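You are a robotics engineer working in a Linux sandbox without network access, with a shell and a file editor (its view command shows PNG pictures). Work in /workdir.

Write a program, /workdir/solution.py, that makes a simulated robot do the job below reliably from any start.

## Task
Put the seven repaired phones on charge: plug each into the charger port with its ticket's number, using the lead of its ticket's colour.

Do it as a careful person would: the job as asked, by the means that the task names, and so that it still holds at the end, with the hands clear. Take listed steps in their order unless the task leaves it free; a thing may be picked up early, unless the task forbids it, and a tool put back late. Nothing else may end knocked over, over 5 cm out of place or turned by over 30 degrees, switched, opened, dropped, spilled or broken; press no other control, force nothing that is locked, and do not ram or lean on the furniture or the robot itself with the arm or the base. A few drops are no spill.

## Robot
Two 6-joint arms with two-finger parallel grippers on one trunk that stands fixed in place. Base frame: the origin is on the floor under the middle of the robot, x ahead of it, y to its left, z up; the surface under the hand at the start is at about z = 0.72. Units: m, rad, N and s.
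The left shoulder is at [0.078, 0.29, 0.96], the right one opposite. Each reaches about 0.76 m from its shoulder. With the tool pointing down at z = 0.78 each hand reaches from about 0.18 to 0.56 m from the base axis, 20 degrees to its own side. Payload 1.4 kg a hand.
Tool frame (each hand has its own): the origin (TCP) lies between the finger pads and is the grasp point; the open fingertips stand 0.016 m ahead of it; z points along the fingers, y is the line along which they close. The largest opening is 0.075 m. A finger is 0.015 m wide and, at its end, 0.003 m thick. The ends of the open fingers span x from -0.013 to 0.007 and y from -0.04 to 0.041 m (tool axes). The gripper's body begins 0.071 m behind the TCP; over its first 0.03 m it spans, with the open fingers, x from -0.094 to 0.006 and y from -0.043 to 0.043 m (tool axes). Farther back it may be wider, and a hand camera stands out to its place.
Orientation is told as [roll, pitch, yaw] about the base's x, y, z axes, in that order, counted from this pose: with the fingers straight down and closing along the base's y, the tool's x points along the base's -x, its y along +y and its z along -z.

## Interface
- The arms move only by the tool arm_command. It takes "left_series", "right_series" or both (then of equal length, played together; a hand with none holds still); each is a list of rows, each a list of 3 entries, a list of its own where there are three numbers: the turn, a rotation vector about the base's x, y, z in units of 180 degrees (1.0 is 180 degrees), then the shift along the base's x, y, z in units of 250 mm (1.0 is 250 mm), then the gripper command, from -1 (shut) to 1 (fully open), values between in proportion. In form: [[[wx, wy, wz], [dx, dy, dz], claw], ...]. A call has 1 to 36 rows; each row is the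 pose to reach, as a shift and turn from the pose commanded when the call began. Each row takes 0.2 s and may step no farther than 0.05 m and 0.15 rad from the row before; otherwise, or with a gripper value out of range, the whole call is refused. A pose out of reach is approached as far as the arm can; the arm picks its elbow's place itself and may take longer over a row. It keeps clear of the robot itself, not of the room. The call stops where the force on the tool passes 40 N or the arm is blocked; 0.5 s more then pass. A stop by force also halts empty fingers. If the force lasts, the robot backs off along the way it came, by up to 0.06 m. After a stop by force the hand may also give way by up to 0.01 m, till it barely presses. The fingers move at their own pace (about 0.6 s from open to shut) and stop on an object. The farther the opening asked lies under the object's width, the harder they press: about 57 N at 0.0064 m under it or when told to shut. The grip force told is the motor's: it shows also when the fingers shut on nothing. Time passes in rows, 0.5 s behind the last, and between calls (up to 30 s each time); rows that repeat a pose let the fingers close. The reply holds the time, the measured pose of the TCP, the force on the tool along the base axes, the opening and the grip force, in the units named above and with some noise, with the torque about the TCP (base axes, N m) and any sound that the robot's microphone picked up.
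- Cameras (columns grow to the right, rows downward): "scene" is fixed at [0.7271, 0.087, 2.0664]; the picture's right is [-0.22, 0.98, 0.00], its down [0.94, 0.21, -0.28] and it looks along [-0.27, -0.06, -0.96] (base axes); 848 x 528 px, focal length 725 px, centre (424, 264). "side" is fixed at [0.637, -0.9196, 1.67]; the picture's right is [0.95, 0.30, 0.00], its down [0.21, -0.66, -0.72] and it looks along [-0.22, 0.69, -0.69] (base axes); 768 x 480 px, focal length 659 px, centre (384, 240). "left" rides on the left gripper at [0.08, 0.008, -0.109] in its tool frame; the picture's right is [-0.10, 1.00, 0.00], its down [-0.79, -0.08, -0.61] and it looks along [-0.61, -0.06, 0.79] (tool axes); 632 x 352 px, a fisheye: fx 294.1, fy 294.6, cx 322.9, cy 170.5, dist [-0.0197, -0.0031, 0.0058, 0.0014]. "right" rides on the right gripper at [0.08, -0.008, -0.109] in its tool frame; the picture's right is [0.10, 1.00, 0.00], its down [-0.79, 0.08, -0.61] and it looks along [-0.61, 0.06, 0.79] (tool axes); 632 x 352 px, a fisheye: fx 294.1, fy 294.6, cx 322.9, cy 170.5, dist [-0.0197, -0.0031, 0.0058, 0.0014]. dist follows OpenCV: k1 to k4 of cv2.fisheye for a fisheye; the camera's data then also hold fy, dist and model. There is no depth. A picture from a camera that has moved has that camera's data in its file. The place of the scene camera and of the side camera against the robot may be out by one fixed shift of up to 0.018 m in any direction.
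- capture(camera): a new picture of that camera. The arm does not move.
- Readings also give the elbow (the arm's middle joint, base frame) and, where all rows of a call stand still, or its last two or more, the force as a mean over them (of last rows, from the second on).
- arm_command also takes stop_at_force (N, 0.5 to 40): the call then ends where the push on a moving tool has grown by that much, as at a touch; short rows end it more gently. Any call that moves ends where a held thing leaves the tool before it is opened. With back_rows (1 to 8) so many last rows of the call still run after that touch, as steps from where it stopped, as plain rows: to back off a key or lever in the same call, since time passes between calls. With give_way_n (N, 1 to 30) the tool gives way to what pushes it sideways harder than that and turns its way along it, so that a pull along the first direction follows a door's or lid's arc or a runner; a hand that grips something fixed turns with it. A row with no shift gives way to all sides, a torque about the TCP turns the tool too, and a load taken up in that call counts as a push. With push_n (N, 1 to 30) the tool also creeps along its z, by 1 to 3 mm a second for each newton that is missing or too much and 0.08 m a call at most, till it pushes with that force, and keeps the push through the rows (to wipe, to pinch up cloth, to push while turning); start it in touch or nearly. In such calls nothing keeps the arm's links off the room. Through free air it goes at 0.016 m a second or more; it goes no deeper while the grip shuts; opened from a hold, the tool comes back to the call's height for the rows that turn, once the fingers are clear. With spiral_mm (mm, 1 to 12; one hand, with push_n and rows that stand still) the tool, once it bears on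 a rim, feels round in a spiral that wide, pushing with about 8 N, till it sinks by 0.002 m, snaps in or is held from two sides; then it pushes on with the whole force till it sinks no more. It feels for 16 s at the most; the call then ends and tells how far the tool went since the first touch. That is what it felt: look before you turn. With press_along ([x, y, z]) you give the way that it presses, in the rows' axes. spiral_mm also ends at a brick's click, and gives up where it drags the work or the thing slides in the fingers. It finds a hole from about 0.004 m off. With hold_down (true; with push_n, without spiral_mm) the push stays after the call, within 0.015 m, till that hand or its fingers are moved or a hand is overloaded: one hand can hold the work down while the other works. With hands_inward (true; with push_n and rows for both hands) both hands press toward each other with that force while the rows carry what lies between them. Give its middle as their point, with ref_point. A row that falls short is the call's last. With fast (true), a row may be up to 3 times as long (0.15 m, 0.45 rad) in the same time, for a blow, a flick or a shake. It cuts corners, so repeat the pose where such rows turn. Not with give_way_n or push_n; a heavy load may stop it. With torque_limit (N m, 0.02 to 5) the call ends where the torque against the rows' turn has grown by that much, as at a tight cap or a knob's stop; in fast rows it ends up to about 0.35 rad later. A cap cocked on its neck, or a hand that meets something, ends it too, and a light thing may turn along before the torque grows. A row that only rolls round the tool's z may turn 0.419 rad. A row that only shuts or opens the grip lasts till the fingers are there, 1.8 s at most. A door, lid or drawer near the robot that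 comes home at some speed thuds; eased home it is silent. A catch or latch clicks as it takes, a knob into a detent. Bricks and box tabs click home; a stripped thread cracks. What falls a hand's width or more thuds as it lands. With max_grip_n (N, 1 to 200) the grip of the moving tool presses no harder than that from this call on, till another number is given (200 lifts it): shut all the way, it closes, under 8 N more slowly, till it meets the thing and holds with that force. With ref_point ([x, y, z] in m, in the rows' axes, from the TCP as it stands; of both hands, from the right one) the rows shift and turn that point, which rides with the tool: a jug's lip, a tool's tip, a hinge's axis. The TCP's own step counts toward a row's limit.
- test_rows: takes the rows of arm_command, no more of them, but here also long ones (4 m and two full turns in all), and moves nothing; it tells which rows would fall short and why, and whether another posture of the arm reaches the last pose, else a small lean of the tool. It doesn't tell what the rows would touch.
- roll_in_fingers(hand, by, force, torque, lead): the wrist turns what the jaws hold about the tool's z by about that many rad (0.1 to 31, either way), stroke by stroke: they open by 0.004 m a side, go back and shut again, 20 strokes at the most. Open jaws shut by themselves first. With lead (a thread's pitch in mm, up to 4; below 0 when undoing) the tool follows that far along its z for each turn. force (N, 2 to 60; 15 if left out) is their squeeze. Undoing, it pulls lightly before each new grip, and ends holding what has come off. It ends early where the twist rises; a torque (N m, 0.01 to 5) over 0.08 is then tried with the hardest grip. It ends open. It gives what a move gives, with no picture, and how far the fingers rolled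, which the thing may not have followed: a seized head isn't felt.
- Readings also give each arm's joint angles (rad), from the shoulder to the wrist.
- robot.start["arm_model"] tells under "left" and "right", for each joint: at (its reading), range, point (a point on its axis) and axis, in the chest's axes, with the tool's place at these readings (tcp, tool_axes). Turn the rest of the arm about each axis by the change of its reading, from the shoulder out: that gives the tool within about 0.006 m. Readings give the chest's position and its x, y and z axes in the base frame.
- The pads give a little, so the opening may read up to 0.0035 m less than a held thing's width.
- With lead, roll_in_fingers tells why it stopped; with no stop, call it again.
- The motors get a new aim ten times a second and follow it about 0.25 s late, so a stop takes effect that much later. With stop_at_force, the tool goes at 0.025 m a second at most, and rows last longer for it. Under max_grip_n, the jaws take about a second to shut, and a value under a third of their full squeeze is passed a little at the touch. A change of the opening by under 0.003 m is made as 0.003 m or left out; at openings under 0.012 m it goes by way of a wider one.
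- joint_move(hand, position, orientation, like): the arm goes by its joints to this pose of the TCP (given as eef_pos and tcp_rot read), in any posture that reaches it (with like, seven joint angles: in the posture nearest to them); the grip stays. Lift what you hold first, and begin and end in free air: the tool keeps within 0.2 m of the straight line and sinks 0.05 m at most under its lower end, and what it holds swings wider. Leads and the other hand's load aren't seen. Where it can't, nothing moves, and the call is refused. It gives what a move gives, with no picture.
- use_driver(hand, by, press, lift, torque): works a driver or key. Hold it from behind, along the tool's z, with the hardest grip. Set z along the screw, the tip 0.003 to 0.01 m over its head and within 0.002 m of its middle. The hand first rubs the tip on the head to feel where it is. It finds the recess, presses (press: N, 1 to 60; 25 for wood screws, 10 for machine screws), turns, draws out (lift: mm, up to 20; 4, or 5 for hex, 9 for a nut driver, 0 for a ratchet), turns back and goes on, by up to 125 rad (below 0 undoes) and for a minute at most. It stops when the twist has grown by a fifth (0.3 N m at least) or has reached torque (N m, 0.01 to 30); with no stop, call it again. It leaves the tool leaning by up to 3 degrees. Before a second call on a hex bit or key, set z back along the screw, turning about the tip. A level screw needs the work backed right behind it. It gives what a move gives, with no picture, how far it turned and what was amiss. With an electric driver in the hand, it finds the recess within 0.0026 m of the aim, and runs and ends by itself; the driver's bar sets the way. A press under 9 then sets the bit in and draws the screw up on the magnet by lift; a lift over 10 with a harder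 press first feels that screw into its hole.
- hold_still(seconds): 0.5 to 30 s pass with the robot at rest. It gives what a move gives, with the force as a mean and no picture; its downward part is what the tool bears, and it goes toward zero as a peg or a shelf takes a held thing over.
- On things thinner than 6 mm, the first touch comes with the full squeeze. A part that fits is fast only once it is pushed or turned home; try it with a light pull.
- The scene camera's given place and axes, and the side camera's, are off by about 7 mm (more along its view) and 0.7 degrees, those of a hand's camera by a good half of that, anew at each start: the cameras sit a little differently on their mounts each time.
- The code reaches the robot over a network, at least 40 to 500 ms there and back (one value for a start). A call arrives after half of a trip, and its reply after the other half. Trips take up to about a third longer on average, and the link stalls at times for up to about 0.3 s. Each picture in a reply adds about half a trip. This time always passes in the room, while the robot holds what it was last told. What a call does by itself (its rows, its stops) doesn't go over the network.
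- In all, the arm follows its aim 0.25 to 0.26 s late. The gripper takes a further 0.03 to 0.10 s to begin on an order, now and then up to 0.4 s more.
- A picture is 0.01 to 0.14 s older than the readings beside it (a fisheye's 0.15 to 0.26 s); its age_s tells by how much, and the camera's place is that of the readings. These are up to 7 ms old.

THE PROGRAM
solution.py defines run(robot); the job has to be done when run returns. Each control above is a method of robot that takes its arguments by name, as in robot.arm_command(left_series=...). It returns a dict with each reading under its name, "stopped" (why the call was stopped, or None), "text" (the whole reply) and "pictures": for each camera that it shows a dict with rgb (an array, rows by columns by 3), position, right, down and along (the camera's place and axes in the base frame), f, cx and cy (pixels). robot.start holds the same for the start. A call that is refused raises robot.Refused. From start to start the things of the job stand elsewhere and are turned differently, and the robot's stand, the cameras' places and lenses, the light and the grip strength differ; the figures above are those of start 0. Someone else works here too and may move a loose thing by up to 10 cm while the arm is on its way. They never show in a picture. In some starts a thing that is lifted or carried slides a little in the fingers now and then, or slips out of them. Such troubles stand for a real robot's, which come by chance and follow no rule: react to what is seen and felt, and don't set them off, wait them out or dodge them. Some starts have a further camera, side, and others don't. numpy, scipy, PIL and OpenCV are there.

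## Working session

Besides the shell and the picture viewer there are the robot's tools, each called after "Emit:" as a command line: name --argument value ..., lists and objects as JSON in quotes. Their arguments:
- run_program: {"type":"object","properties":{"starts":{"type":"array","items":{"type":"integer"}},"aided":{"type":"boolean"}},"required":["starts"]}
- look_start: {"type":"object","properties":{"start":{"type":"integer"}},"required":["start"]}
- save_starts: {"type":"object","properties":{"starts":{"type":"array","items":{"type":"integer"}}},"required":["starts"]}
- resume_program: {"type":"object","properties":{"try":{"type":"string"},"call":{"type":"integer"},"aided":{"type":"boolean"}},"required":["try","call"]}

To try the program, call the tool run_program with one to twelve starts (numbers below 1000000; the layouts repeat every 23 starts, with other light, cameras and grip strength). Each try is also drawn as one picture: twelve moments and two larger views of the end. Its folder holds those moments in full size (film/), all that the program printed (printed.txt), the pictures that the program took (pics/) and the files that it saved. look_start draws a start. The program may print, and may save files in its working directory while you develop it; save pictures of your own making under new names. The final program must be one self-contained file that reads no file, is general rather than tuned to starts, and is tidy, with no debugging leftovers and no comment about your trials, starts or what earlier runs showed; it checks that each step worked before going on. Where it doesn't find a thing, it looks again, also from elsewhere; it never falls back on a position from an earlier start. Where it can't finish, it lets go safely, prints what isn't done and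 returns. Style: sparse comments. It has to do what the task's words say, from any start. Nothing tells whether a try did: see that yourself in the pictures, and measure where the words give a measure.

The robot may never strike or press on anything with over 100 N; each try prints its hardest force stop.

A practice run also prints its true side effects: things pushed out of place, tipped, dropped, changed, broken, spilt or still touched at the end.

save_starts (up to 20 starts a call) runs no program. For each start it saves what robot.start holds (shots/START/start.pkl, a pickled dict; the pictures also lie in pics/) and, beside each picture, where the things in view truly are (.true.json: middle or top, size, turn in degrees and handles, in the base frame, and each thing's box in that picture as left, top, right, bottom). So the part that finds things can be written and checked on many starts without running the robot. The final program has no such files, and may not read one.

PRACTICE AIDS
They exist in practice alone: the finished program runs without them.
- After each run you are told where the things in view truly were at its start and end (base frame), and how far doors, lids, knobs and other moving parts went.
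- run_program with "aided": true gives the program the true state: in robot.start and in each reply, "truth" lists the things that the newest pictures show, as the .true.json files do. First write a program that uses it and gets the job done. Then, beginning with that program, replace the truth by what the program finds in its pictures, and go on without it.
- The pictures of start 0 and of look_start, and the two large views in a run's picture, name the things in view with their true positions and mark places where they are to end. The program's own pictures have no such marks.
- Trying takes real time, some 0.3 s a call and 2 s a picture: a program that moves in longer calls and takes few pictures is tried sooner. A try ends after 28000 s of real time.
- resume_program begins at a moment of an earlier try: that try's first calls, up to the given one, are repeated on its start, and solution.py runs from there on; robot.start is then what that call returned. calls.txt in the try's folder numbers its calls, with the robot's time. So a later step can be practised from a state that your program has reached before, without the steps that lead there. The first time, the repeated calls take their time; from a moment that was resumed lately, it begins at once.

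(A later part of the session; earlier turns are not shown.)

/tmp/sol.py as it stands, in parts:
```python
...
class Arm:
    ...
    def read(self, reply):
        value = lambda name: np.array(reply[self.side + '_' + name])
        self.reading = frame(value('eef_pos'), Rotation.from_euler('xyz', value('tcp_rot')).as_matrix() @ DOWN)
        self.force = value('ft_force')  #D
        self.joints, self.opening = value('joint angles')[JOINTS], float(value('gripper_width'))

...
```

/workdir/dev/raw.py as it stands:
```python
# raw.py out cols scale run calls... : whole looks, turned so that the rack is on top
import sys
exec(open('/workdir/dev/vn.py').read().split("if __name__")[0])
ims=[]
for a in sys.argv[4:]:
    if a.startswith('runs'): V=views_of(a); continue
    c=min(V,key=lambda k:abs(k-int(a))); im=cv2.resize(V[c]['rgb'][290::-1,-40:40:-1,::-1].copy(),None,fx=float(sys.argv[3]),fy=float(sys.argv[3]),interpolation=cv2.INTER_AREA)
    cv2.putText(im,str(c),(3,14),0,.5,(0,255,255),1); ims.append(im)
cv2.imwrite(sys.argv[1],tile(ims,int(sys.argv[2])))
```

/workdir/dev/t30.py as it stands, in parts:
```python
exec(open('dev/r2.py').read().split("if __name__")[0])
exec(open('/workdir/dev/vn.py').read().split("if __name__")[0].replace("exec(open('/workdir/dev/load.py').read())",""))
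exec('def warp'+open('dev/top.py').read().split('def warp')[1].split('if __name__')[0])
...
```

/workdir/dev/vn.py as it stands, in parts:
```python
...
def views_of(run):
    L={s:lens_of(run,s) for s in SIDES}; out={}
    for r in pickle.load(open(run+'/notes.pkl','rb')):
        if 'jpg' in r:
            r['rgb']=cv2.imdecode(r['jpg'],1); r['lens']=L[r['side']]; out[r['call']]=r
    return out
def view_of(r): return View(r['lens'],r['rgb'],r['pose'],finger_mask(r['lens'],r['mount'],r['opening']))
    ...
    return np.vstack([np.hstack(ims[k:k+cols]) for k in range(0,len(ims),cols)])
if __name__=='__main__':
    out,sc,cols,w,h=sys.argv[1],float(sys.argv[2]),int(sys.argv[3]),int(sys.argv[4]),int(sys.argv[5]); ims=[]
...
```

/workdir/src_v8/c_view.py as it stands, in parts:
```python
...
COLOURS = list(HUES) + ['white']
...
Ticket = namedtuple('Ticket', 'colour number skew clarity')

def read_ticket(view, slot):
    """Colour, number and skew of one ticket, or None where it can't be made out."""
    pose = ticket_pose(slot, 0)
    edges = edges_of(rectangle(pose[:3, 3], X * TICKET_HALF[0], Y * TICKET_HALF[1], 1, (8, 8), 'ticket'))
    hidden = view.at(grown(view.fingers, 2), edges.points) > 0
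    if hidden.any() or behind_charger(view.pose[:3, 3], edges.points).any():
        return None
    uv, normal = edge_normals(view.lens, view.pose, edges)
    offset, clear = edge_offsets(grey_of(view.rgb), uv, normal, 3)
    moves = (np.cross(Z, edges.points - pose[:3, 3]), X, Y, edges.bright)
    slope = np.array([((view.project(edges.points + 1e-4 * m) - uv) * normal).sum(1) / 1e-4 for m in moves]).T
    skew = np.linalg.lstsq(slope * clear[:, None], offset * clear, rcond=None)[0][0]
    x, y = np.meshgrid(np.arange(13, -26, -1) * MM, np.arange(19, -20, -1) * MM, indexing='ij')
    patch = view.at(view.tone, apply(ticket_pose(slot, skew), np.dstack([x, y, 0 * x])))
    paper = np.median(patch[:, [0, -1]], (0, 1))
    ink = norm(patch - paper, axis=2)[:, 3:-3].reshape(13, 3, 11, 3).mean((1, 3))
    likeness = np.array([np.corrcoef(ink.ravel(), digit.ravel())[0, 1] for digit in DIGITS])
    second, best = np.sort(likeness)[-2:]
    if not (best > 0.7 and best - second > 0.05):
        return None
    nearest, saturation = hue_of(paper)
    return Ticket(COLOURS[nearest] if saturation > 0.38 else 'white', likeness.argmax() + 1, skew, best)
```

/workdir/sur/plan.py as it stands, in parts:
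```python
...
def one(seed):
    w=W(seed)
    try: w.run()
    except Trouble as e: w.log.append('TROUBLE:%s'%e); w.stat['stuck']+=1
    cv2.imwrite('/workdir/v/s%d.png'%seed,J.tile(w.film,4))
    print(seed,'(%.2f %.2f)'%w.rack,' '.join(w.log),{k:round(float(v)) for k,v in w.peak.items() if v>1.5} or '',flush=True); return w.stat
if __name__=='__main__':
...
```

Emit:
run_program --starts '[92,94,98,102,103,104,106,107,108,109,111,114]'

```text
start 92: the program ran to its end; ended at 1219 s after 487 calls; force stops 0; side effects: none; picture: runs/030_start92/film.png
truly, at the start (base frame, m): green lead middle [0.288, 0.076, 0.723]; wide green plug middle [0.422, 0.114, 0.724], turned -84.0 degrees; narrow green plug middle [0.404, 0.071, 0.723], turned -79.0 degrees; red lead middle [0.22, 0.374, 0.722]; wide red plug middle [0.358, 0.35, 0.724], turned -112.0 degrees; narrow red plug middle [0.318, 0.309, 0.724], turned -98.0 degrees; white lead middle [0.3, -0.048, 0.723]; wide white plug middle [0.419, -0.081, 0.724], turned -115.0 degrees; narrow white plug middle [0.407, -0.126, 0.723], turned -119.0 degrees; purple lead middle [0.265, -0.359, 0.722]; wide purple plug middle [0.383, -0.308, 0.724], turned -77.0 degrees; narrow purple plug middle [0.394, -0.355, 0.723], turned -77.0 degrees; yellow lead middle [0.309, -0.175, 0.722]; wide yellow plug middle [0.438, -0.183, 0.724], turned -104.0 degrees; narrow yellow plug middle [0.426, -0.229, 0.723], turned -104.0 degrees; blue lead middle [0.286, 0.268, 0.723]
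truly, at the end (base frame, m): green lead middle [0.38, 0.182, 0.734]; wide green plug middle [0.478, 0.021, 0.752], turned 90.0 degrees; narrow green plug middle [0.479, 0.34, 0.746], turned 90.0 degrees; red lead middle [0.395, 0.109, 0.749]; wide red plug middle [0.479, -0.035, 0.753], turned -90.0 degrees; narrow red plug middle [0.478, 0.258, 0.746], turned -90.0 degrees; white lead middle [0.379, 0.085, 0.733]; wide white plug middle [0.478, -0.007, 0.753], turned -90.0 degrees; narrow white plug middle [0.479, 0.176, 0.746], turned -90.0 degrees; purple lead middle [0.379, 0.0, 0.735]; wide purple plug middle [0.478, -0.091, 0.753], turned -91.0 degrees; narrow purple plug middle [0.479, 0.094, 0.746], turned -90.0 degrees; yellow lead middle [0.356, -0.146, 0.732]; wide yellow plug middle [0.478, -0.063, 0.753], turned -90.0 degrees; narrow yellow plug middle [0.479, -0.22, 0.746], turned -90.0 degrees; blue lead middle [0.355, -0.229, 0.733]
real 1536 s

start 94: the program ran to its end; ended at 2445 s after 900 calls; force stops 1, the hardest at 40 N; side effects: none; picture: runs/030_start94/film.png
truly, at the start (base frame, m): green lead middle [0.339, 0.097, 0.723]; wide green plug middle [0.447, 0.168, 0.724], turned -68.0 degrees; narrow green plug middle [0.465, 0.123, 0.723], turned -67.0 degrees; red lead middle [0.317, 0.309, 0.722]; wide red plug middle [0.421, 0.385, 0.724], turned -65.0 degrees; narrow red plug middle [0.442, 0.342, 0.723], turned -66.0 degrees; white lead middle [0.352, -0.051, 0.723]; wide white plug middle [0.472, -0.067, 0.724], turned -110.0 degrees; narrow white plug middle [0.472, -0.116, 0.723], turned -111.0 degrees; purple lead middle [0.373, -0.338, 0.722]; wide purple plug middle [0.49, -0.284, 0.724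], turned -76.0 degrees; narrow purple plug middle [0.502, -0.331, 0.723], turned -76.0 degrees; yellow lead middle [0.368, -0.213, 0.722]; wide yellow plug middle [0.488, -0.166, 0.724], turned -79.0 degrees; narrow yellow plug middle [0.497, -0.214, 0.723], turned -80.0 degrees; blue lead middle [0.323, 0.277, 0.723]
truly, at the end (base frame, m): green lead middle [0.369, 0.396, 0.727]; wide green plug middle [0.446, 0.427, 0.724], turned -103.0 degrees; narrow green plug middle [0.529, 0.39, 0.746], turned -90.0 degrees; red lead middle [0.377, 0.276, 0.727]; wide red plug middle [0.447, 0.341, 0.724], turned -79.0 degrees; narrow red plug middle [0.528, 0.308, 0.746], turned -90.0 degrees; white lead middle [0.324, 0.179, 0.731]; wide white plug middle [0.432, 0.271, 0.724], turned -32.0 degrees; narrow white plug middle [0.409, 0.197, 0.726], turned 77.0 degrees; purple lead middle [0.327, 0.087, 0.722]; wide purple plug middle [0.446, 0.128, 0.724], turned -84.0 degrees; narrow purple plug middle [0.456, 0.094, 0.723], turned -81.0 degrees; yellow lead middle [0.365, -0.17, 0.728]; wide yellow plug middle [0.439, -0.13, 0.724], turned -99.0 degrees; narrow yellow plug middle [0.529, -0.17, 0.746], turned -90.0 degrees; blue lead middle [0.369, -0.261, 0.728]
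call cap
real 2964 s

start 98: the program ran to its end; ended at 1848 s after 773 calls; force stops 0; side effects: none; picture: runs/030_start98/film.png
truly, at the start (base frame, m): green lead middle [0.331, -0.053, 0.722]; wide green plug middle [0.438, 0.018, 0.724], turned -65.0 degrees; narrow green plug middle [0.454, -0.019, 0.723], turned -73.0 degrees; red lead middle [0.351, 0.241, 0.723]; wide red plug middle [0.475, 0.271, 0.724], turned -89.0 degrees; narrow red plug middle [0.481, 0.222, 0.724], turned -90.0 degrees; white lead middle [0.3, -0.245, 0.723]; wide white plug middle [0.427, -0.206, 0.724], turned -81.0 degrees; narrow white plug middle [0.424, -0.25, 0.723], turned -84.0 degrees; purple lead middle [0.336, -0.487, 0.722]; wide purple plug middle [0.45, -0.425, 0.724], turned -72.0 degrees; narrow purple plug middle [0.464, -0.471, 0.723], turned -72.0 degrees; yellow lead middle [0.359, -0.317, 0.723]; wide yellow plug middle [0.488, -0.322, 0.724], turned -104.0 degrees; narrow yellow plug middle [0.478, -0.369, 0.723], turned -104.0 degrees; blue lead middle [0.38, 0.216, 0.724]
truly, at the end (base frame, m): green lead middle [0.44, 0.083, 0.744]; wide green plug middle [0.529, -0.079, 0.753], turned -90.0 degrees; narrow green plug middle [0.529, 0.24, 0.746], turned -90.0 degrees; red lead middle [0.437, 0.012, 0.749]; wide red plug middle [0.528, -0.135, 0.753], turned -90.0 degrees; narrow red plug middle [0.529, 0.158, 0.746], turned -90.0 degrees; white lead middle [0.429, -0.015, 0.733]; wide white plug middle [0.528, -0.107, 0.753], turned -90.0 degrees; narrow white plug middle [0.529, 0.076, 0.746], turned -90.0 degrees; purple lead middle [0.431, -0.101, 0.734]; wide purple plug middle [0.528, -0.191, 0.753],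 turned -90.0 degrees; narrow purple plug middle [0.529, -0.006, 0.746], turned -89.0 degrees; yellow lead middle [0.423, -0.239, 0.733]; wide yellow plug middle [0.528, -0.163, 0.753], turned 90.0 degrees; narrow yellow plug middle [0.529, -0.32, 0.746], turned 90.0 degrees; blue lead middle [0.406, -0.332, 0.732]
real 2117 s

start 102: the program ran to its end; ended at 1229 s after 485 calls; force stops 0; side effects: none; picture: runs/030_start102/film.png
truly, at the start (base frame, m): green lead middle [0.302, 0.093, 0.722]; wide green plug middle [0.425, 0.134, 0.724], turned -82.0 degrees; narrow green plug middle [0.431, 0.087, 0.723], turned -82.0 degrees; red lead middle [0.303, 0.311, 0.723]; wide red plug middle [0.41, 0.381, 0.724], turned -62.0 degrees; narrow red plug middle [0.43, 0.337, 0.723], turned -71.0 degrees; white lead middle [0.283, -0.123, 0.723]; wide white plug middle [0.402, -0.076, 0.725], turned -79.0 degrees; narrow white plug middle [0.413, -0.122, 0.723], turned -80.0 degrees; purple lead middle [0.323, -0.291, 0.722]; wide purple plug middle [0.452, -0.299, 0.724], turned -104.0 degrees; narrow purple plug middle [0.441, -0.346, 0.723], turned -104.0 degrees; yellow lead middle [0.273, -0.158, 0.723]; wide yellow plug middle [0.403, -0.177, 0.724], turned -100.0 degrees; narrow yellow plug middle [0.383, -0.219, 0.723], turned -108.0 degrees; blue lead middle [0.285, 0.229, 0.722]
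truly, at the end (base frame, m): green lead middle [0.397, 0.229, 0.747]; wide green plug middle [0.479, 0.071, 0.753], turned -90.0 degrees; narrow green plug middle [0.479, 0.39, 0.746], turned -90.0 degrees; red lead middle [0.392, 0.158, 0.749]; wide red plug middle [0.479, 0.015, 0.753], turned -90.0 degrees; narrow red plug middle [0.479, 0.308, 0.746], turned -90.0 degrees; white lead middle [0.358, 0.131, 0.733]; wide white plug middle [0.479, 0.043, 0.753], turned 90.0 degrees; narrow white plug middle [0.479, 0.226, 0.746], turned 90.0 degrees; purple lead middle [0.379, 0.05, 0.734]; wide purple plug middle [0.478, -0.041, 0.753], turned -90.0 degrees; narrow purple plug middle [0.479, 0.144, 0.746], turned -90.0 degrees; yellow lead middle [0.356, -0.097, 0.732]; wide yellow plug middle [0.478, -0.013, 0.753], turned -90.0 degrees; narrow yellow plug middle [0.479, -0.17, 0.746], turned -90.0 degrees; blue lead middle [0.355, -0.18, 0.733]
real 1481 s

start 103: the program ran to its end; ended at 1241 s after 496 calls; force stops 0; side effects: none; picture: runs/030_start103/film.png
truly, at the start (base frame, m): green lead middle [0.333, 0.106, 0.724]; wide green plug middle [0.459, 0.097, 0.724], turned -107.0 degrees; narrow green plug middle [0.451, 0.048, 0.723], turned -105.0 degrees; red lead middle [0.307, 0.245, 0.722]; wide red plug middle [0.406, 0.328, 0.724], turned -60.0 degrees; narrow red plug middle [0.43, 0.286, 0.723], turned -60.0 degrees; white lead middle [0.368, -0.052, 0.723]; wide white plug middle [0.495, -0.097, 0.724], turned -120.0 degrees; narrow white plug middle [0.461, -0.133, 0.724], turned -118.0 degrees; purple lead middle [0.33, -0.365, 0.722]; wide purple plug middle [0.459, -0.369, 0.724], turned -102.0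 degrees; narrow purple plug middle [0.449, -0.416, 0.723], turned -102.0 degrees; yellow lead middle [0.349, -0.199, 0.722]; wide yellow plug middle [0.477, -0.209, 0.724], turned -105.0 degrees; narrow yellow plug middle [0.465, -0.256, 0.723], turned -106.0 degrees; blue lead middle [0.292, 0.124, 0.723]
truly, at the end (base frame, m): green lead middle [0.441, 0.179, 0.747]; wide green plug middle [0.529, 0.021, 0.753], turned -90.0 degrees; narrow green plug middle [0.529, 0.34, 0.746], turned -90.0 degrees; red lead middle [0.446, 0.111, 0.747]; wide red plug middle [0.529, -0.035, 0.753], turned -90.0 degrees; narrow red plug middle [0.529, 0.258, 0.746], turned -90.0 degrees; white lead middle [0.43, 0.087, 0.734]; wide white plug middle [0.528, -0.007, 0.753], turned -90.0 degrees; narrow white plug middle [0.529, 0.176, 0.746], turned -90.0 degrees; purple lead middle [0.429, 0.0, 0.735]; wide purple plug middle [0.528, -0.091, 0.753], turned -90.0 degrees; narrow purple plug middle [0.529, 0.094, 0.746], turned -90.0 degrees; yellow lead middle [0.406, -0.146, 0.732]; wide yellow plug middle [0.528, -0.063, 0.753], turned -90.0 degrees; narrow yellow plug middle [0.529, -0.22, 0.746], turned -90.0 degrees; blue lead middle [0.406, -0.23, 0.732]
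real 1559 s

start 104: the program ran to its end; ended at 1025 s after 419 calls; force stops 0; side effects: none; picture: runs/030_start104/film.png
truly, at the start (base frame, m): green lead middle [0.265, 0.123, 0.722]; wide green plug middle [0.389, 0.087, 0.724], turned -117.0 degrees; narrow green plug middle [0.367, 0.045, 0.723], turned -117.0 degrees; red lead middle [0.229, 0.337, 0.722]; wide red plug middle [0.358, 0.329, 0.724], turned -104.0 degrees; narrow red plug middle [0.346, 0.282, 0.723], turned -104.0 degrees; white lead middle [0.218, -0.205, 0.723]; wide white plug middle [0.342, -0.168, 0.724], turned -84.0 degrees; narrow white plug middle [0.346, -0.216, 0.723], turned -84.0 degrees; purple lead middle [0.166, -0.355, 0.721]; wide purple plug middle [0.295, -0.358, 0.724], turned -102.0 degrees; narrow purple plug middle [0.285, -0.405, 0.723], turned -102.0 degrees; yellow lead middle [0.247, -0.286, 0.723]; wide yellow plug middle [0.375, -0.303, 0.724], turned -108.0 degrees; narrow yellow plug middle [0.36, -0.348, 0.723], turned -109.0 degrees; blue lead middle [0.179, 0.203, 0.722]
truly, at the end (base frame, m): green lead middle [0.344, 0.13, 0.746]; wide green plug middle [0.429, -0.029, 0.753], turned -90.0 degrees; narrow green plug middle [0.429, 0.29, 0.746], turned -90.0 degrees; red lead middle [0.346, 0.06, 0.748]; wide red plug middle [0.428, -0.085, 0.753], turned -90.0 degrees; narrow red plug middle [0.429, 0.208, 0.746], turned -90.0 degrees; white lead middle [0.329, 0.035, 0.734]; wide white plug middle [0.428, -0.057, 0.753], turned -91.0 degrees; narrow white plug middle [0.429, 0.126, 0.746], turned -90.0 degrees; purple lead middle [0.329, -0.051, 0.735]; wide purple plug middle [0.428, -0.141, 0.753], turned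 -90.0 degrees; narrow purple plug middle [0.429, 0.044, 0.746], turned -90.0 degrees; yellow lead middle [0.305, -0.196, 0.732]; wide yellow plug middle [0.428, -0.113, 0.753], turned -90.0 degrees; narrow yellow plug middle [0.429, -0.27, 0.746], turned -90.0 degrees; blue lead middle [0.305, -0.279, 0.733]
real 1328 s

start 106: the program ran to its end; ended at 1238 s after 482 calls; force stops 0; side effects: none; picture: runs/030_start106/film.png
truly, at the start (base frame, m): green lead middle [0.352, 0.051, 0.722]; wide green plug middle [0.48, 0.046, 0.724], turned -103.0 degrees; narrow green plug middle [0.472, -0.001, 0.723], turned -103.0 degrees; red lead middle [0.377, 0.259, 0.722]; wide red plug middle [0.497, 0.213, 0.724], turned -122.0 degrees; narrow red plug middle [0.472, 0.172, 0.723], turned -122.0 degrees; white lead middle [0.308, -0.184, 0.723]; wide white plug middle [0.415, -0.205, 0.724], turned -117.0 degrees; narrow white plug middle [0.439, -0.245, 0.723], turned -111.0 degrees; purple lead middle [0.357, -0.549, 0.722]; wide purple plug middle [0.455, -0.465, 0.724], turned -60.0 degrees; narrow purple plug middle [0.479, -0.507, 0.723], turned -60.0 degrees; yellow lead middle [0.331, -0.331, 0.722]; wide yellow plug middle [0.459, -0.311, 0.724], turned -92.0 degrees; narrow yellow plug middle [0.457, -0.359, 0.723], turned -92.0 degrees; blue lead middle [0.27, 0.125, 0.722]
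truly, at the end (base frame, m): green lead middle [0.441, 0.083, 0.744]; wide green plug middle [0.529, -0.079, 0.753], turned -90.0 degrees; narrow green plug middle [0.529, 0.24, 0.746], turned -90.0 degrees; red lead middle [0.432, 0.014, 0.748]; wide red plug middle [0.528, -0.135, 0.753], turned -90.0 degrees; narrow red plug middle [0.529, 0.158, 0.746], turned -90.0 degrees; white lead middle [0.407, -0.017, 0.733]; wide white plug middle [0.528, -0.107, 0.753], turned 90.0 degrees; narrow white plug middle [0.529, 0.076, 0.746], turned 90.0 degrees; purple lead middle [0.429, -0.1, 0.734]; wide purple plug middle [0.528, -0.19, 0.753], turned -91.0 degrees; narrow purple plug middle [0.529, -0.006, 0.746], turned -90.0 degrees; yellow lead middle [0.406, -0.245, 0.732]; wide yellow plug middle [0.528, -0.163, 0.753], turned -90.0 degrees; narrow yellow plug middle [0.529, -0.32, 0.746], turned -90.0 degrees; blue lead middle [0.406, -0.329, 0.733]
real 1565 s

start 107: the program ran to its end; ended at 1001 s after 413 calls; force stops 0; side effects: none; picture: runs/030_start107/film.png
truly, at the start (base frame, m): green lead middle [0.36, 0.104, 0.722]; wide green plug middle [0.486, 0.14, 0.724], turned -91.0 degrees; narrow green plug middle [0.485, 0.092, 0.723], turned -91.0 degrees; red lead middle [0.225, 0.299, 0.716]; wide red plug middle [0.351, 0.32, 0.724], turned -92.0 degrees; narrow red plug middle [0.35, 0.272, 0.723], turned -92.0 degrees; white lead middle [0.345, -0.172, 0.722]; wide white plug middle [0.466, -0.127, 0.724], turned -80.0 degrees; narrow white plug middle [0.474, -0.174, 0.723], turned -80.0 degrees; purple lead middle [0.309, -0.385, 0.722]; wide purple plug middle [0.415, -0.312, 0.724], turned -66.0 degrees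; narrow purple plug middle [0.435, -0.355, 0.723], turned -66.0 degrees; yellow lead middle [0.377, -0.29, 0.724]; wide yellow plug middle [0.482, -0.216, 0.724], turned -65.0 degrees; narrow yellow plug middle [0.502, -0.26, 0.723], turned -66.0 degrees; blue lead middle [0.274, 0.184, 0.722]
truly, at the end (base frame, m): green lead middle [0.444, 0.18, 0.746]; wide green plug middle [0.529, 0.021, 0.753], turned -90.0 degrees; narrow green plug middle [0.529, 0.34, 0.746], turned -90.0 degrees; red lead middle [0.446, 0.11, 0.747]; wide red plug middle [0.529, -0.035, 0.753], turned -90.0 degrees; narrow red plug middle [0.529, 0.258, 0.746], turned -90.0 degrees; white lead middle [0.429, 0.085, 0.734]; wide white plug middle [0.528, -0.007, 0.753], turned -90.0 degrees; narrow white plug middle [0.529, 0.176, 0.746], turned -90.0 degrees; purple lead middle [0.429, 0.0, 0.735]; wide purple plug middle [0.528, -0.091, 0.753], turned -90.0 degrees; narrow purple plug middle [0.529, 0.094, 0.746], turned -90.0 degrees; yellow lead middle [0.406, -0.146, 0.733]; wide yellow plug middle [0.528, -0.063, 0.753], turned -90.0 degrees; narrow yellow plug middle [0.529, -0.22, 0.746], turned -90.0 degrees; blue lead middle [0.406, -0.23, 0.733]
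real 1277 s

start 108: the program ran to its end; ended at 1074 s after 397 calls; force stops 0; side effects: none; picture: runs/030_start108/film.png
truly, at the start (base frame, m): green lead middle [0.289, 0.127, 0.722]; wide green plug middle [0.403, 0.186, 0.724], turned -73.0 degrees; narrow green plug middle [0.417, 0.14, 0.723], turned -73.0 degrees; red lead middle [0.308, 0.329, 0.722]; wide red plug middle [0.421, 0.378, 0.724], turned -67.0 degrees; narrow red plug middle [0.44, 0.334, 0.723], turned -67.0 degrees; white lead middle [0.273, -0.003, 0.722]; wide white plug middle [0.397, -0.035, 0.724], turned -115.0 degrees; narrow white plug middle [0.379, -0.078, 0.723], turned -112.0 degrees; purple lead middle [0.297, -0.333, 0.722]; wide purple plug middle [0.425, -0.33, 0.724], turned -95.0 degrees; narrow purple plug middle [0.42, -0.378, 0.723], turned -101.0 degrees; yellow lead middle [0.272, -0.241, 0.723]; wide yellow plug middle [0.387, -0.18, 0.724], turned -71.0 degrees; narrow yellow plug middle [0.399, -0.228, 0.723], turned -73.0 degrees; blue lead middle [0.233, 0.231, 0.722]
truly, at the end (base frame, m): green lead middle [0.394, 0.23, 0.746]; wide green plug middle [0.479, 0.071, 0.753], turned -90.0 degrees; narrow green plug middle [0.479, 0.39, 0.746], turned -90.0 degrees; red lead middle [0.394, 0.159, 0.749]; wide red plug middle [0.478, 0.015, 0.753], turned -90.0 degrees; narrow red plug middle [0.479, 0.308, 0.746], turned -90.0 degrees; white lead middle [0.379, 0.135, 0.734]; wide white plug middle [0.478, 0.043, 0.753], turned -90.0 degrees; narrow white plug middle [0.479, 0.226, 0.746], turned -90.0 degrees; purple lead middle [0.379, 0.05, 0.735]; wide purple plug middle [0.478, -0.041, 0.753], turned -90.0 degrees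; narrow purple plug middle [0.479, 0.144, 0.746], turned -90.0 degrees; yellow lead middle [0.355, -0.096, 0.732]; wide yellow plug middle [0.478, -0.013, 0.753], turned -90.0 degrees; narrow yellow plug middle [0.479, -0.17, 0.746], turned -90.0 degrees; blue lead middle [0.356, -0.18, 0.733]
real 1328 s

start 109: the program ran to its end; ended at 1058 s after 410 calls; force stops 0; side effects: none; picture: runs/030_start109/film.png
truly, at the start (base frame, m): green lead middle [0.289, 0.169, 0.724]; wide green plug middle [0.415, 0.132, 0.724], turned -116.0 degrees; narrow green plug middle [0.391, 0.093, 0.723], turned -119.0 degrees; red lead middle [0.229, 0.218, 0.722]; wide red plug middle [0.324, 0.306, 0.724], turned -58.0 degrees; narrow red plug middle [0.349, 0.266, 0.723], turned -58.0 degrees; white lead middle [0.262, -0.136, 0.722]; wide white plug middle [0.382, -0.09, 0.724], turned -80.0 degrees; narrow white plug middle [0.391, -0.137, 0.723], turned -80.0 degrees; purple lead middle [0.217, -0.4, 0.721]; wide purple plug middle [0.33, -0.337, 0.724], turned -72.0 degrees; narrow purple plug middle [0.346, -0.383, 0.723], turned -72.0 degrees; yellow lead middle [0.276, -0.23, 0.722]; wide yellow plug middle [0.402, -0.204, 0.724], turned -89.0 degrees; narrow yellow plug middle [0.403, -0.252, 0.723], turned -89.0 degrees; blue lead middle [0.325, 0.275, 0.724]
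truly, at the end (base frame, m): green lead middle [0.393, 0.18, 0.746]; wide green plug middle [0.479, 0.021, 0.753], turned -90.0 degrees; narrow green plug middle [0.478, 0.34, 0.746], turned -90.0 degrees; red lead middle [0.396, 0.11, 0.748]; wide red plug middle [0.479, -0.035, 0.753], turned -90.0 degrees; narrow red plug middle [0.479, 0.258, 0.746], turned -90.0 degrees; white lead middle [0.379, 0.085, 0.734]; wide white plug middle [0.478, -0.007, 0.753], turned -90.0 degrees; narrow white plug middle [0.479, 0.176, 0.746], turned -90.0 degrees; purple lead middle [0.379, 0.0, 0.735]; wide purple plug middle [0.478, -0.091, 0.753], turned -91.0 degrees; narrow purple plug middle [0.479, 0.094, 0.746], turned -90.0 degrees; yellow lead middle [0.356, -0.146, 0.732]; wide yellow plug middle [0.478, -0.063, 0.753], turned -90.0 degrees; narrow yellow plug middle [0.479, -0.22, 0.746], turned -90.0 degrees; blue lead middle [0.355, -0.226, 0.733]
real 1333 s

start 111: the program ran to its end; ended at 1017 s after 412 calls; force stops 0; side effects: none; picture: runs/030_start111/film.png
truly, at the start (base frame, m): green lead middle [0.327, 0.133, 0.722]; wide green plug middle [0.443, 0.189, 0.724], turned -75.0 degrees; narrow green plug middle [0.456, 0.143, 0.723], turned -75.0 degrees; red lead middle [0.277, 0.421, 0.722]; wide red plug middle [0.406, 0.428, 0.724], turned -98.0 degrees; narrow red plug middle [0.4, 0.38, 0.723], turned -98.0 degrees; white lead middle [0.316, -0.108, 0.722]; wide white plug middle [0.438, -0.065, 0.724], turned -81.0 degrees; narrow white plug middle [0.445, -0.113, 0.723], turned -81.0 degrees; purple lead middle [0.309, -0.382, 0.722]; wide purple plug middle [0.423, -0.322, 0.724], turned -73.0 degrees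; narrow purple plug middle [0.438, -0.368, 0.723], turned -73.0 degrees; yellow lead middle [0.312, -0.227, 0.722]; wide yellow plug middle [0.441, -0.22, 0.724], turned -98.0 degrees; narrow yellow plug middle [0.435, -0.268, 0.723], turned -98.0 degrees; blue lead middle [0.317, 0.325, 0.722]
truly, at the end (base frame, m): green lead middle [0.393, 0.23, 0.746]; wide green plug middle [0.479, 0.071, 0.753], turned -90.0 degrees; narrow green plug middle [0.479, 0.39, 0.746], turned -90.0 degrees; red lead middle [0.396, 0.16, 0.747]; wide red plug middle [0.479, 0.015, 0.753], turned -90.0 degrees; narrow red plug middle [0.479, 0.308, 0.746], turned -90.0 degrees; white lead middle [0.379, 0.136, 0.734]; wide white plug middle [0.478, 0.043, 0.753], turned -91.0 degrees; narrow white plug middle [0.479, 0.226, 0.746], turned -90.0 degrees; purple lead middle [0.379, 0.05, 0.735]; wide purple plug middle [0.478, -0.041, 0.753], turned -90.0 degrees; narrow purple plug middle [0.479, 0.144, 0.746], turned -90.0 degrees; yellow lead middle [0.355, -0.096, 0.732]; wide yellow plug middle [0.478, -0.013, 0.753], turned -90.0 degrees; narrow yellow plug middle [0.479, -0.17, 0.746], turned -90.0 degrees; blue lead middle [0.356, -0.18, 0.733]
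real 1303 s

start 114: the program ran to its end; ended at 50 s after 32 calls; force stops 0; side effects: none; picture: runs/030_start114/film.png
truly, at the start (base frame, m): green lead middle [0.23, 0.069, 0.724]; wide green plug middle [0.357, 0.095, 0.724], turned -89.0 degrees; narrow green plug middle [0.356, 0.046, 0.724], turned -88.0 degrees; red lead middle [0.187, 0.244, 0.723]; wide red plug middle [0.275, 0.343, 0.725], turned -51.0 degrees; narrow red plug middle [0.306, 0.293, 0.724], turned -60.0 degrees; white lead middle [0.269, -0.103, 0.722]; wide white plug middle [0.398, -0.107, 0.724], turned -102.0 degrees; narrow white plug middle [0.388, -0.154, 0.723], turned -102.0 degrees; purple lead middle [0.224, -0.445, 0.722]; wide purple plug middle [0.313, -0.352, 0.724], turned -54.0 degrees; narrow purple plug middle [0.341, -0.391, 0.723], turned -54.0 degrees; yellow lead middle [0.215, -0.246, 0.722]; wide yellow plug middle [0.34, -0.215, 0.724], turned -87.0 degrees; narrow yellow plug middle [0.343, -0.263, 0.723], turned -87.0 degrees; blue lead middle [0.26, 0.251, 0.723]
truly, at the end (base frame, m): green lead middle [0.23, 0.069, 0.724]; wide green plug middle [0.357, 0.095, 0.724], turned -89.0 degrees; narrow green plug middle [0.356, 0.046, 0.724], turned -88.0 degrees; red lead middle [0.187, 0.244, 0.723]; wide red plug middle [0.275, 0.343, 0.725], turned -51.0 degrees; narrow red plug middle [0.306, 0.293, 0.724], turned -60.0 degrees; white lead middle [0.269, -0.103, 0.722]; wide white plug middle [0.398, -0.107, 0.724], turned -102.0 degrees; narrow white plug middle [0.388, -0.154, 0.723], turned -102.0 degrees; purple lead middle [0.224, -0.445, 0.722]; wide purple plug middle [0.313, -0.352, 0.724], turned -54.0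 degrees; narrow purple plug middle [0.341, -0.391, 0.723], turned -54.0 degrees; yellow lead middle [0.215, -0.246, 0.722]; wide yellow plug middle [0.34, -0.215, 0.724], turned -87.0 degrees; narrow yellow plug middle [0.343, -0.263, 0.723], turned -87.0 degrees; blue lead middle [0.26, 0.251, 0.723]
Stopped early: a ticket could not be read.
Not done: the wide plug of the green lead is not in its port.
Not done: the narrow plug of the green lead is not in its port.
Not done: the wide plug of the yellow lead is not in its port.
Not done: the narrow plug of the yellow lead is not in its port.
Not done: the wide plug of the orange lead is not in its port.
Not done: the narrow plug of the orange lead is not in its port.
Not done: the wide plug of the red lead is not in its port.
Not done: the narrow plug of the red lead is not in its port.
Not done: the wide plug of the purple lead is not in its port.
Not done: the narrow plug of the purple lead is not in its port.
Not done: the wide plug of the blue lead is not in its port.
Not done: the narrow plug of the blue lead is not in its port.
Not done: the wide plug of the white lead is not in its port.
Not done: the narrow plug of the white lead is not in its port.
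real 44 s
```

```bash
cd /workdir; python3 dev/sm.py runs/030_start94 runs/030_start98; cat runs/030_start114/notes.txt | cut -c1-140; python3 dev/raw.py v/a.png 3 0.95 runs/030_start114 7 9 11 18 20 22 28 30 32
```

```text
# runs/030_start94 | 26 P@-40 nr>-8,-42 | 47 O@-30 nr(unseen)(unseen)(unseen)[79c].+ DRAG-W | 106 R@16 nl>-8,14 | 128 B@42 nl>-8,40 | 147 G@29 nr>-8,2 DRAG-W | 195 W@29!REACH | 197 G@29 nl>-8,27 | 219 B@4 nl>-8,1 | 238 G@42 nl[33].+ | 259 R@34 nl[15][53][9][17].+ | 292 P@13 nr>-8,11 | 313 W@26!REACH | 315 Y@-40 nr>-8,-42 | 336 W@26 nr nrX(STOP349  the force on the tool passed )!the right arm was stopped on its way>-8,-9(tip) | 382 W@-10m nr>-8,-12 | 401 W@26 nr>-6,-12 | 420 W@26 nr>-10,-12 | 439 W@26 nl[27]......(astray)!NOGO>-8,22 | 503 B@-22 nr[31][15].+ | 531 Y@-14 nr[33].+ | 553 W@26 nl[31](astray)(astray)!NOGO>-6,24 | 605 W@26 nl[28]......(astray)!NOGO>-10,22 | 669 W@26 nl[28]....(astray)(astray)!NOGO>-6,22 | 730 W@26 nl[29]......(astray)!NOGO>-8,20 | 794 W@26 nl[30]....(astray)(astray)!NOGO>-8,24 | 856 W@26 nl[30](astray)(astray)!NOGO>-12,21 END 900
# runs/030_start98 | 26 P@-40 nr>-8,-42 | 45 O@-30 nr[46][21].+ | 72 W@5 nr>-8,3 DRAG-Y | 115 Y@-14 nr[55c][-25].+ | 142 B@28 nl>-13,24 DRAG-R | 196 B@-6 nr>-8,-8 DRAG-R | 247 R@34 nlX!WAY | 253 R@34 wl wl wl wl!UNCLEAR | 273 R@34 275:CABLE-Rn>-8,30 | 309 G@42 nl[27].+ | 337 R@34 nl[15].+ | 358 W@26 nr>-8,24 | 380 W@26 nl[16].+ | 402 P@18 nr[31].+ | 425 B@-22 nr[25].+ | 446 Y wr>-8,-17 | 463 Y wr.+ | 480 P wr.+ | 497 B wr.+ | 514 W wr.+ | 532 O wr.+ | 549 R wl>-9,24 | 567 R wr wl>-6,16 | 587 R wrX>-9,27 | 604 R wr wl>-9,25 | 624 R wr wl>-12,22 | 645 R wr wl>-10,23 | 665 R wr wl>-13,20 | 685 R wr wl>-6,17 | 705 R wr.+ | 723 G wl>-6,18 | 741 G wr.+ END 772
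2 mount left 0.9677 [-0.3   0.07 -0.91 -4.34  2.2   2.27]
2 rack 167 0.8477
4 mount right 0.9516 [ 0.98  0.57 -1.13 -1.14 -0.92 -2.38]
4 rack 195 0.8263
7 look left 169 0.8579 [-3.75  2.06  0.63  0.7  -0.08 -0.2 ]
9 look left 210 0.9633 [3.37 1.45 4.24 2.72 1.03 0.41]
11 look left 233 0.9831 [12.57 -1.43  3.73  1.89  4.52 -0.23]
13 look left 81 0.8438 [ 8.62 -0.55  1.47  0.99  0.45 -0.01]
15 look left 84 0.8235 [-4.44 -4.78  7.31  2.63 -0.53  0.68]
18 look right 146 0.7565 [ 3.55 -0.2  -3.56  0.57 -1.46  0.58]
20 look right 228 0.95 [-1.01  0.53  1.76  1.44  0.5   0.26]
21 STOP right None ["right hand out of reach, approached as far as the arm can: row 2 (row 2: the arm would meet the robot's body; short by 
22 look right 227 0.9458 [ 0.06 -0.73 -2.53  0.75 -0.83  0.32]
24 look right 87 0.7909 [-6.04 -4.1  -1.12  1.66 -0.73 -0.09]
26 look right 79 0.8316 [ 0.96 -2.03 -1.03  0.09  0.21  0.36]
26 mount left 0.9839 [ 0.26 -0.88  0.09 -4.31  2.35  2.33]
26 mount right 0.9839 [ 1.58 -0.08 -1.37 -1.06 -0.89 -2.31]
28 look right 178 0.8396 [ 0.27 -0.19 -0.99 -0.1  -0.6  -0.75]
30 look right 267 0.9368 [ 0.8  -0.14  0.27  0.59 -1.12 -0.53]
32 look right 163 0.8274 [-0.67 -0.04  1.85 -1.35  1.03 -0.  ]
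```

View /workdir/v/a.png

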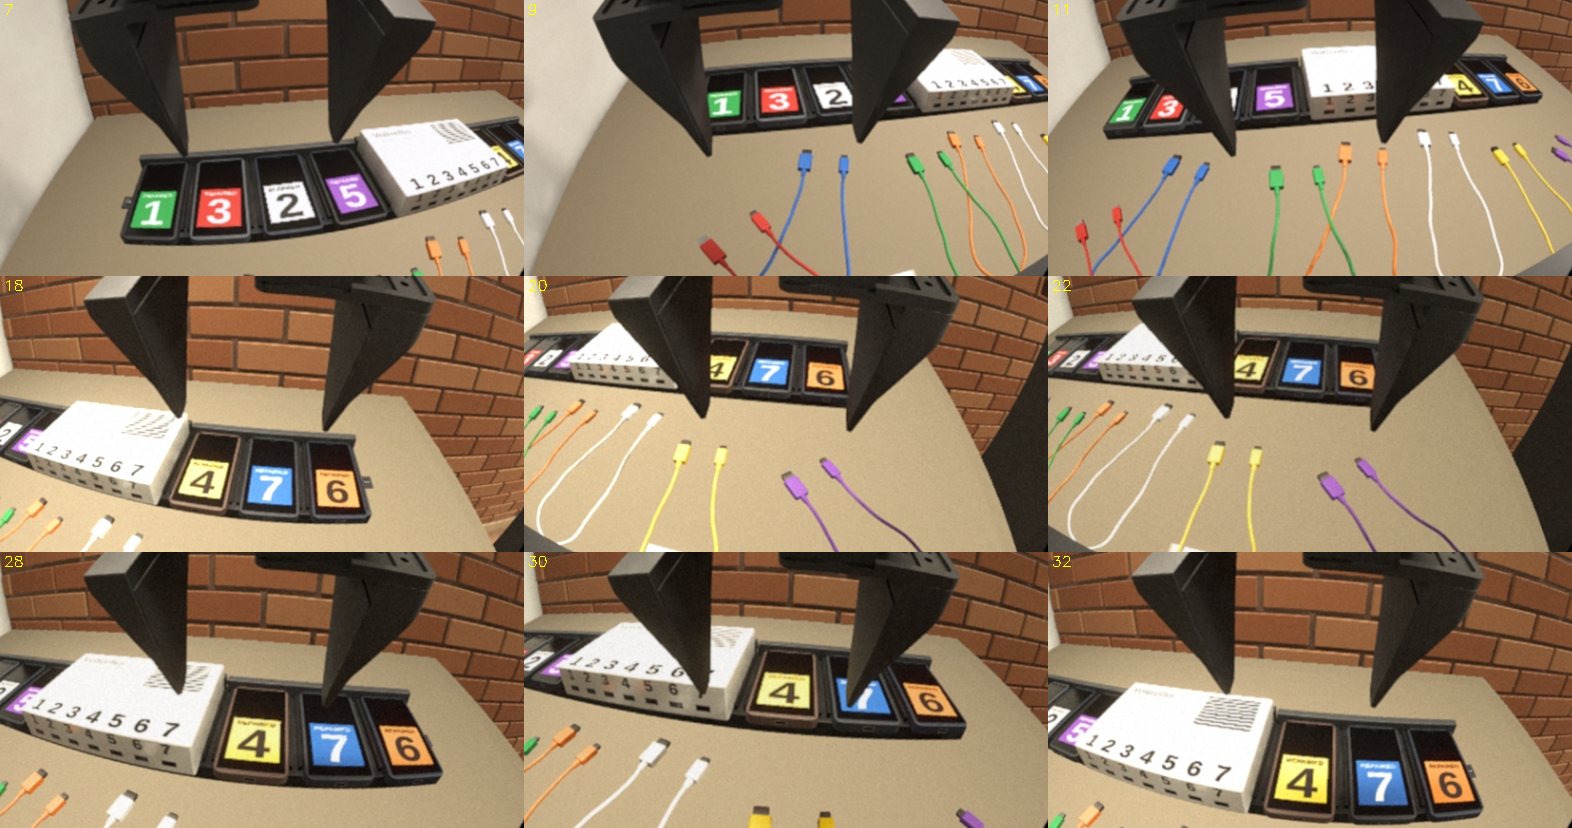

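```bash
cd /workdir && cat > /tmp/a.py <<'E'
exec(open('/workdir/dev/vn.py').read().split("if __name__")[0])
import glob
src=open('src/c_view.py').read(); src=src[src.index('def read_ticket'):].replace("    return Ticket(COL","    return paper,saturation,nearest,likeness.argmax()+1,best,second\n    return Ticket(COL"); exec(src)
for run in ['runs/030_start114']:
    V=views_of(run)
    for c in sorted(V):
        v=view_of(V[c])
        for s in range(7):
            t=read_ticket(v,s)
            if t and s in(2,4,6): print(c,s,t[0],'sat %.2f'%t[1],COLOURS[t[2]],t[3],'%.2f %.2f'%t[4:], 'hue %.2f'%np.arctan2(t[0][2]-t[0][1],t[0][0]-t[0][1]))
E
python3 /tmp/a.py; dev/p.sh 030_start94 336 470 white | grep -v -E ' (hand|down) ' | head -90
```

```text
7 2 [1.327 1.495 1.888] sat 0.29 blue 2 0.92 0.58 hue 1.97
11 6 [1.282 1.024 0.779] sat 0.38 orange 6 0.82 0.62 hue -0.76
13 6 [1.323 1.053 0.798] sat 0.38 orange 6 0.83 0.65 hue -0.76
18 2 [1.081 1.22  1.569] sat 0.30 blue 2 0.86 0.61 hue 1.95
18 4 [1.079 1.219 1.179] sat 0.11 green 4 0.91 0.31 hue -2.86
18 6 [1.075 1.003 0.776] sat 0.27 yellow 6 0.92 0.68 hue -1.27
20 2 [1.161 1.309 1.669] sat 0.30 blue 2 0.72 0.54 hue 1.96
20 6 [1.162 1.032 0.782] sat 0.31 orange 6 0.90 0.66 hue -1.09
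22 2 [1.223 1.369 1.73 ] sat 0.28 blue 2 0.74 0.56 hue 1.95
26 2 [1.239 1.387 1.768] sat 0.29 blue 2 0.80 0.59 hue 1.94
28 2 [1.203 1.351 1.712] sat 0.29 blue 2 0.86 0.60 hue 1.96
28 4 [1.214 1.366 1.089] sat 0.20 green 4 0.90 0.31 hue -2.07
28 6 [1.206 0.957 0.693] sat 0.41 orange 6 0.92 0.69 hue -0.81
30 2 [1.207 1.349 1.708] sat 0.28 blue 2 0.82 0.59 hue 1.95
30 4 [1.229 1.38  1.164] sat 0.15 green 4 0.90 0.32 hue -2.18
30 6 [1.218 1.002 0.75 ] sat 0.37 orange 6 0.91 0.66 hue -0.86
32 2 [1.174 1.326 1.701] sat 0.30 blue 2 0.88 0.63 hue 1.96
32 4 [1.173 1.308 0.803] sat 0.37 yellow 4 0.90 0.31 hue -1.83
32 6 [1.171 0.879 0.582] sat 0.48 orange 6 0.92 0.68 hue -0.79
336 plug white wide [ -22.6 -122.2]mm 25.45 0.15 0.99 3
336 plug white narrow [ -40.3 -122.7]mm -5.69 0.30 0.98 3
336 #### turn white 0.26 0 
336 == pick white narrow right 25 False True
338 plug white wide [ -23.1 -121.8]mm 26.62 0.17 0.99 1
340 plug white wide [ -22.6 -122.4]mm 25.55 0.09 1 6
340 plug white narrow [ -50.3 -121.1]mm 4.93 0.45 0.96 6
340 == pick white narrow right 25 False True
342 plug white wide [ -22.7 -121.9]mm 26.09 0.14 0.99 2
342 plug white narrow [ -38.3 -122.9]mm -6.58 0.33 0.98 2
344 close 0.35 0.37 0.99 60.78 crossed 64.23
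346 width 10.3
347 held -0.58 3.73 [ 2.1 -0.5 0. ]mm 0.09 0.77 -1.22
349 STOP right stopped in row 16 (right hand): the force on the tool passed its limit at 40 N (the readings are from after the stop); the commanded po
349 !! TROUBLE white - the right arm was stopped on its way
354 put [-85. -93.1]mm 0
356 tip -1
382 plug white narrow [-106.5 -104.3]mm -3.73 0.05 1 7
382 plug white wide [ -3.3 -207.1]mm 17.04 0.06 0.65 7
382 #### turn white -0.1 0.5 
382 == pick white narrow right 25 False True
384 plug white narrow [-105.2 -103.9]mm -6.96 0.11 0.99 1
386 close 0.11 0.16 1 0 crossed 0
388 width 12.7
389 held -0.96 0.40 [ 4.1 -0.4 0. ]mm 0.10 0.96 -0.85
397 plug white wide [-25.8 -96.7]mm 1.64 0.17 1 3
397 put [ -85. -122.]mm 0
401 #### turn white 0.26 0 
401 == pick white narrow right 25 False True
403 plug white narrow [ -92.9 -125.6]mm 13.55 0.11 1 1
405 close 0.06 0.09 1 0 crossed 0
407 width 12.9
408 held 1.84 7.65 [1.4 0.3 0. ]mm 0.08 0.98 -2
416 plug white wide [-57.7 -97.5]mm 1.98 0.14 1 4
416 put [ -65. -122.]mm 0
420 #### turn white 0.26 0 
420 == pick white narrow right 25 False True
422 plug white narrow [ -69.4 -121.2]mm -6.06 0.06 1 2
424 close 0.06 0.10 1 0 crossed 0
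426 width 12.6
427 held -1.16 3.72 [ 2.1 -0.2 0. ]mm 0.05 0.95 -2
435 plug white wide [-120.9 -70.3]mm 40.24 0.05 1 6
435 put [-105. -122.]mm 0
439 #### turn white 0.26 0 
439 == pick white narrow left 25 False True
442 plug white narrow [-104.5 -124.3]mm -9.37 0.06 1 2
442 plug white wide [-120.7 -69.8]mm 37.78 0.03 1 2
444 close 0.06 0.11 1 0 crossed 0
446 width 12.6
447 held 0.37 3.79 [-0.2 0. 0. ]mm 0.05 0.95 0.65
452 plug white wide [-122.6 263.3]mm 35.36 0.01 1 4
452 landed [17.8 36.3]mm 0.04 35.36 -0.12 0.04 0.03 
454 hold 0.01 [0.2 0. 0.3]mm 0.07 0.79 [-0.4 -0. -0.7]mm pitch 6.07 0.05
455 near [-3.2 -0.4 1.5]mm
456 touch [ 6.1 -0.2 2.4]mm
457 try [4. 0. 1.5]mm [ 7. -0. -0.5]mm [ 0. 0.4 -2.2]mm
458 push 15 [ 7. -1. -0.7]mm
459 try [4. 0. 0.8]mm [ 7.2 0.8 -0.3]mm [ 0. 0.8 -1.1]mm
460 push 15 [ 7.4 0.8 -0.7]mm
461 try [4. 0.8 1.5]mm [6. 2.2 0.8]mm [ 0. 0.4 -0.3]mm
462 push 15 [ 6.4 2.2 -1.4]mm
463 try [ 4. -0.8 1.5]mm [6.3 1.6 2.3]mm [ 0. -0.3 1.1]mm
464 push 15 [6.3 1.8 0. ]mm
465 try [4. 0. 2.5]mm [6.4 0.2 3.7]mm [ 0. -1.6 1.8]mm
466 push 15 [6. 0.8 0.1]mm
467 try [ 4. 0. -0.5]mm [ 6.5 -0.1 2. ]mm [ 0. -2. 3.]mm
468 push 15 [ 6.1 0.7 -0.1]mm
470 hold 0.01 [0.2 0. 0.3]mm 0.07 0.78 [-0.5 -0. -0.9]mm pitch 6.16 0.03
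```

```bash
cd /workdir && grep ' look ' runs/030_start94/notes.txt | awk '$1>44 && $1<570 {printf "%d ",$1}'; python3 dev/raw.py v/a.png 4 0.7 runs/030_start94 53 60 64 72 82 104 197 315 339 343 346 384 388 441 445 454
```

```text
47 49 51 54 59 63 67 71 73 82 85 87 89 91 93 96 98 100 102 104 106 109 111 114 120 122 128 130 132 135 141 143 150 152 155 161 163 169 172 174 176 178 180 183 185 187 189 191 193 195 197 200 202 205 211 213 219 221 223 226 232 234 240 242 245 250 252 261 263 266 271 275 279 283 285 295 297 300 307 309 315 317 319 322 328 330 336 338 340 342 344 347 352 354 363 365 367 369 371 374 376 378 380 382 384 386 389 395 397 403 405 408 414 416 422 424 427 433 435 442 444 447 452 454 470 476 478 484 486 488 490 492 495 497 499 501 503 505 507 510 515 519 521 531 534 536 539 544 546 556 558 561 566 568 
```

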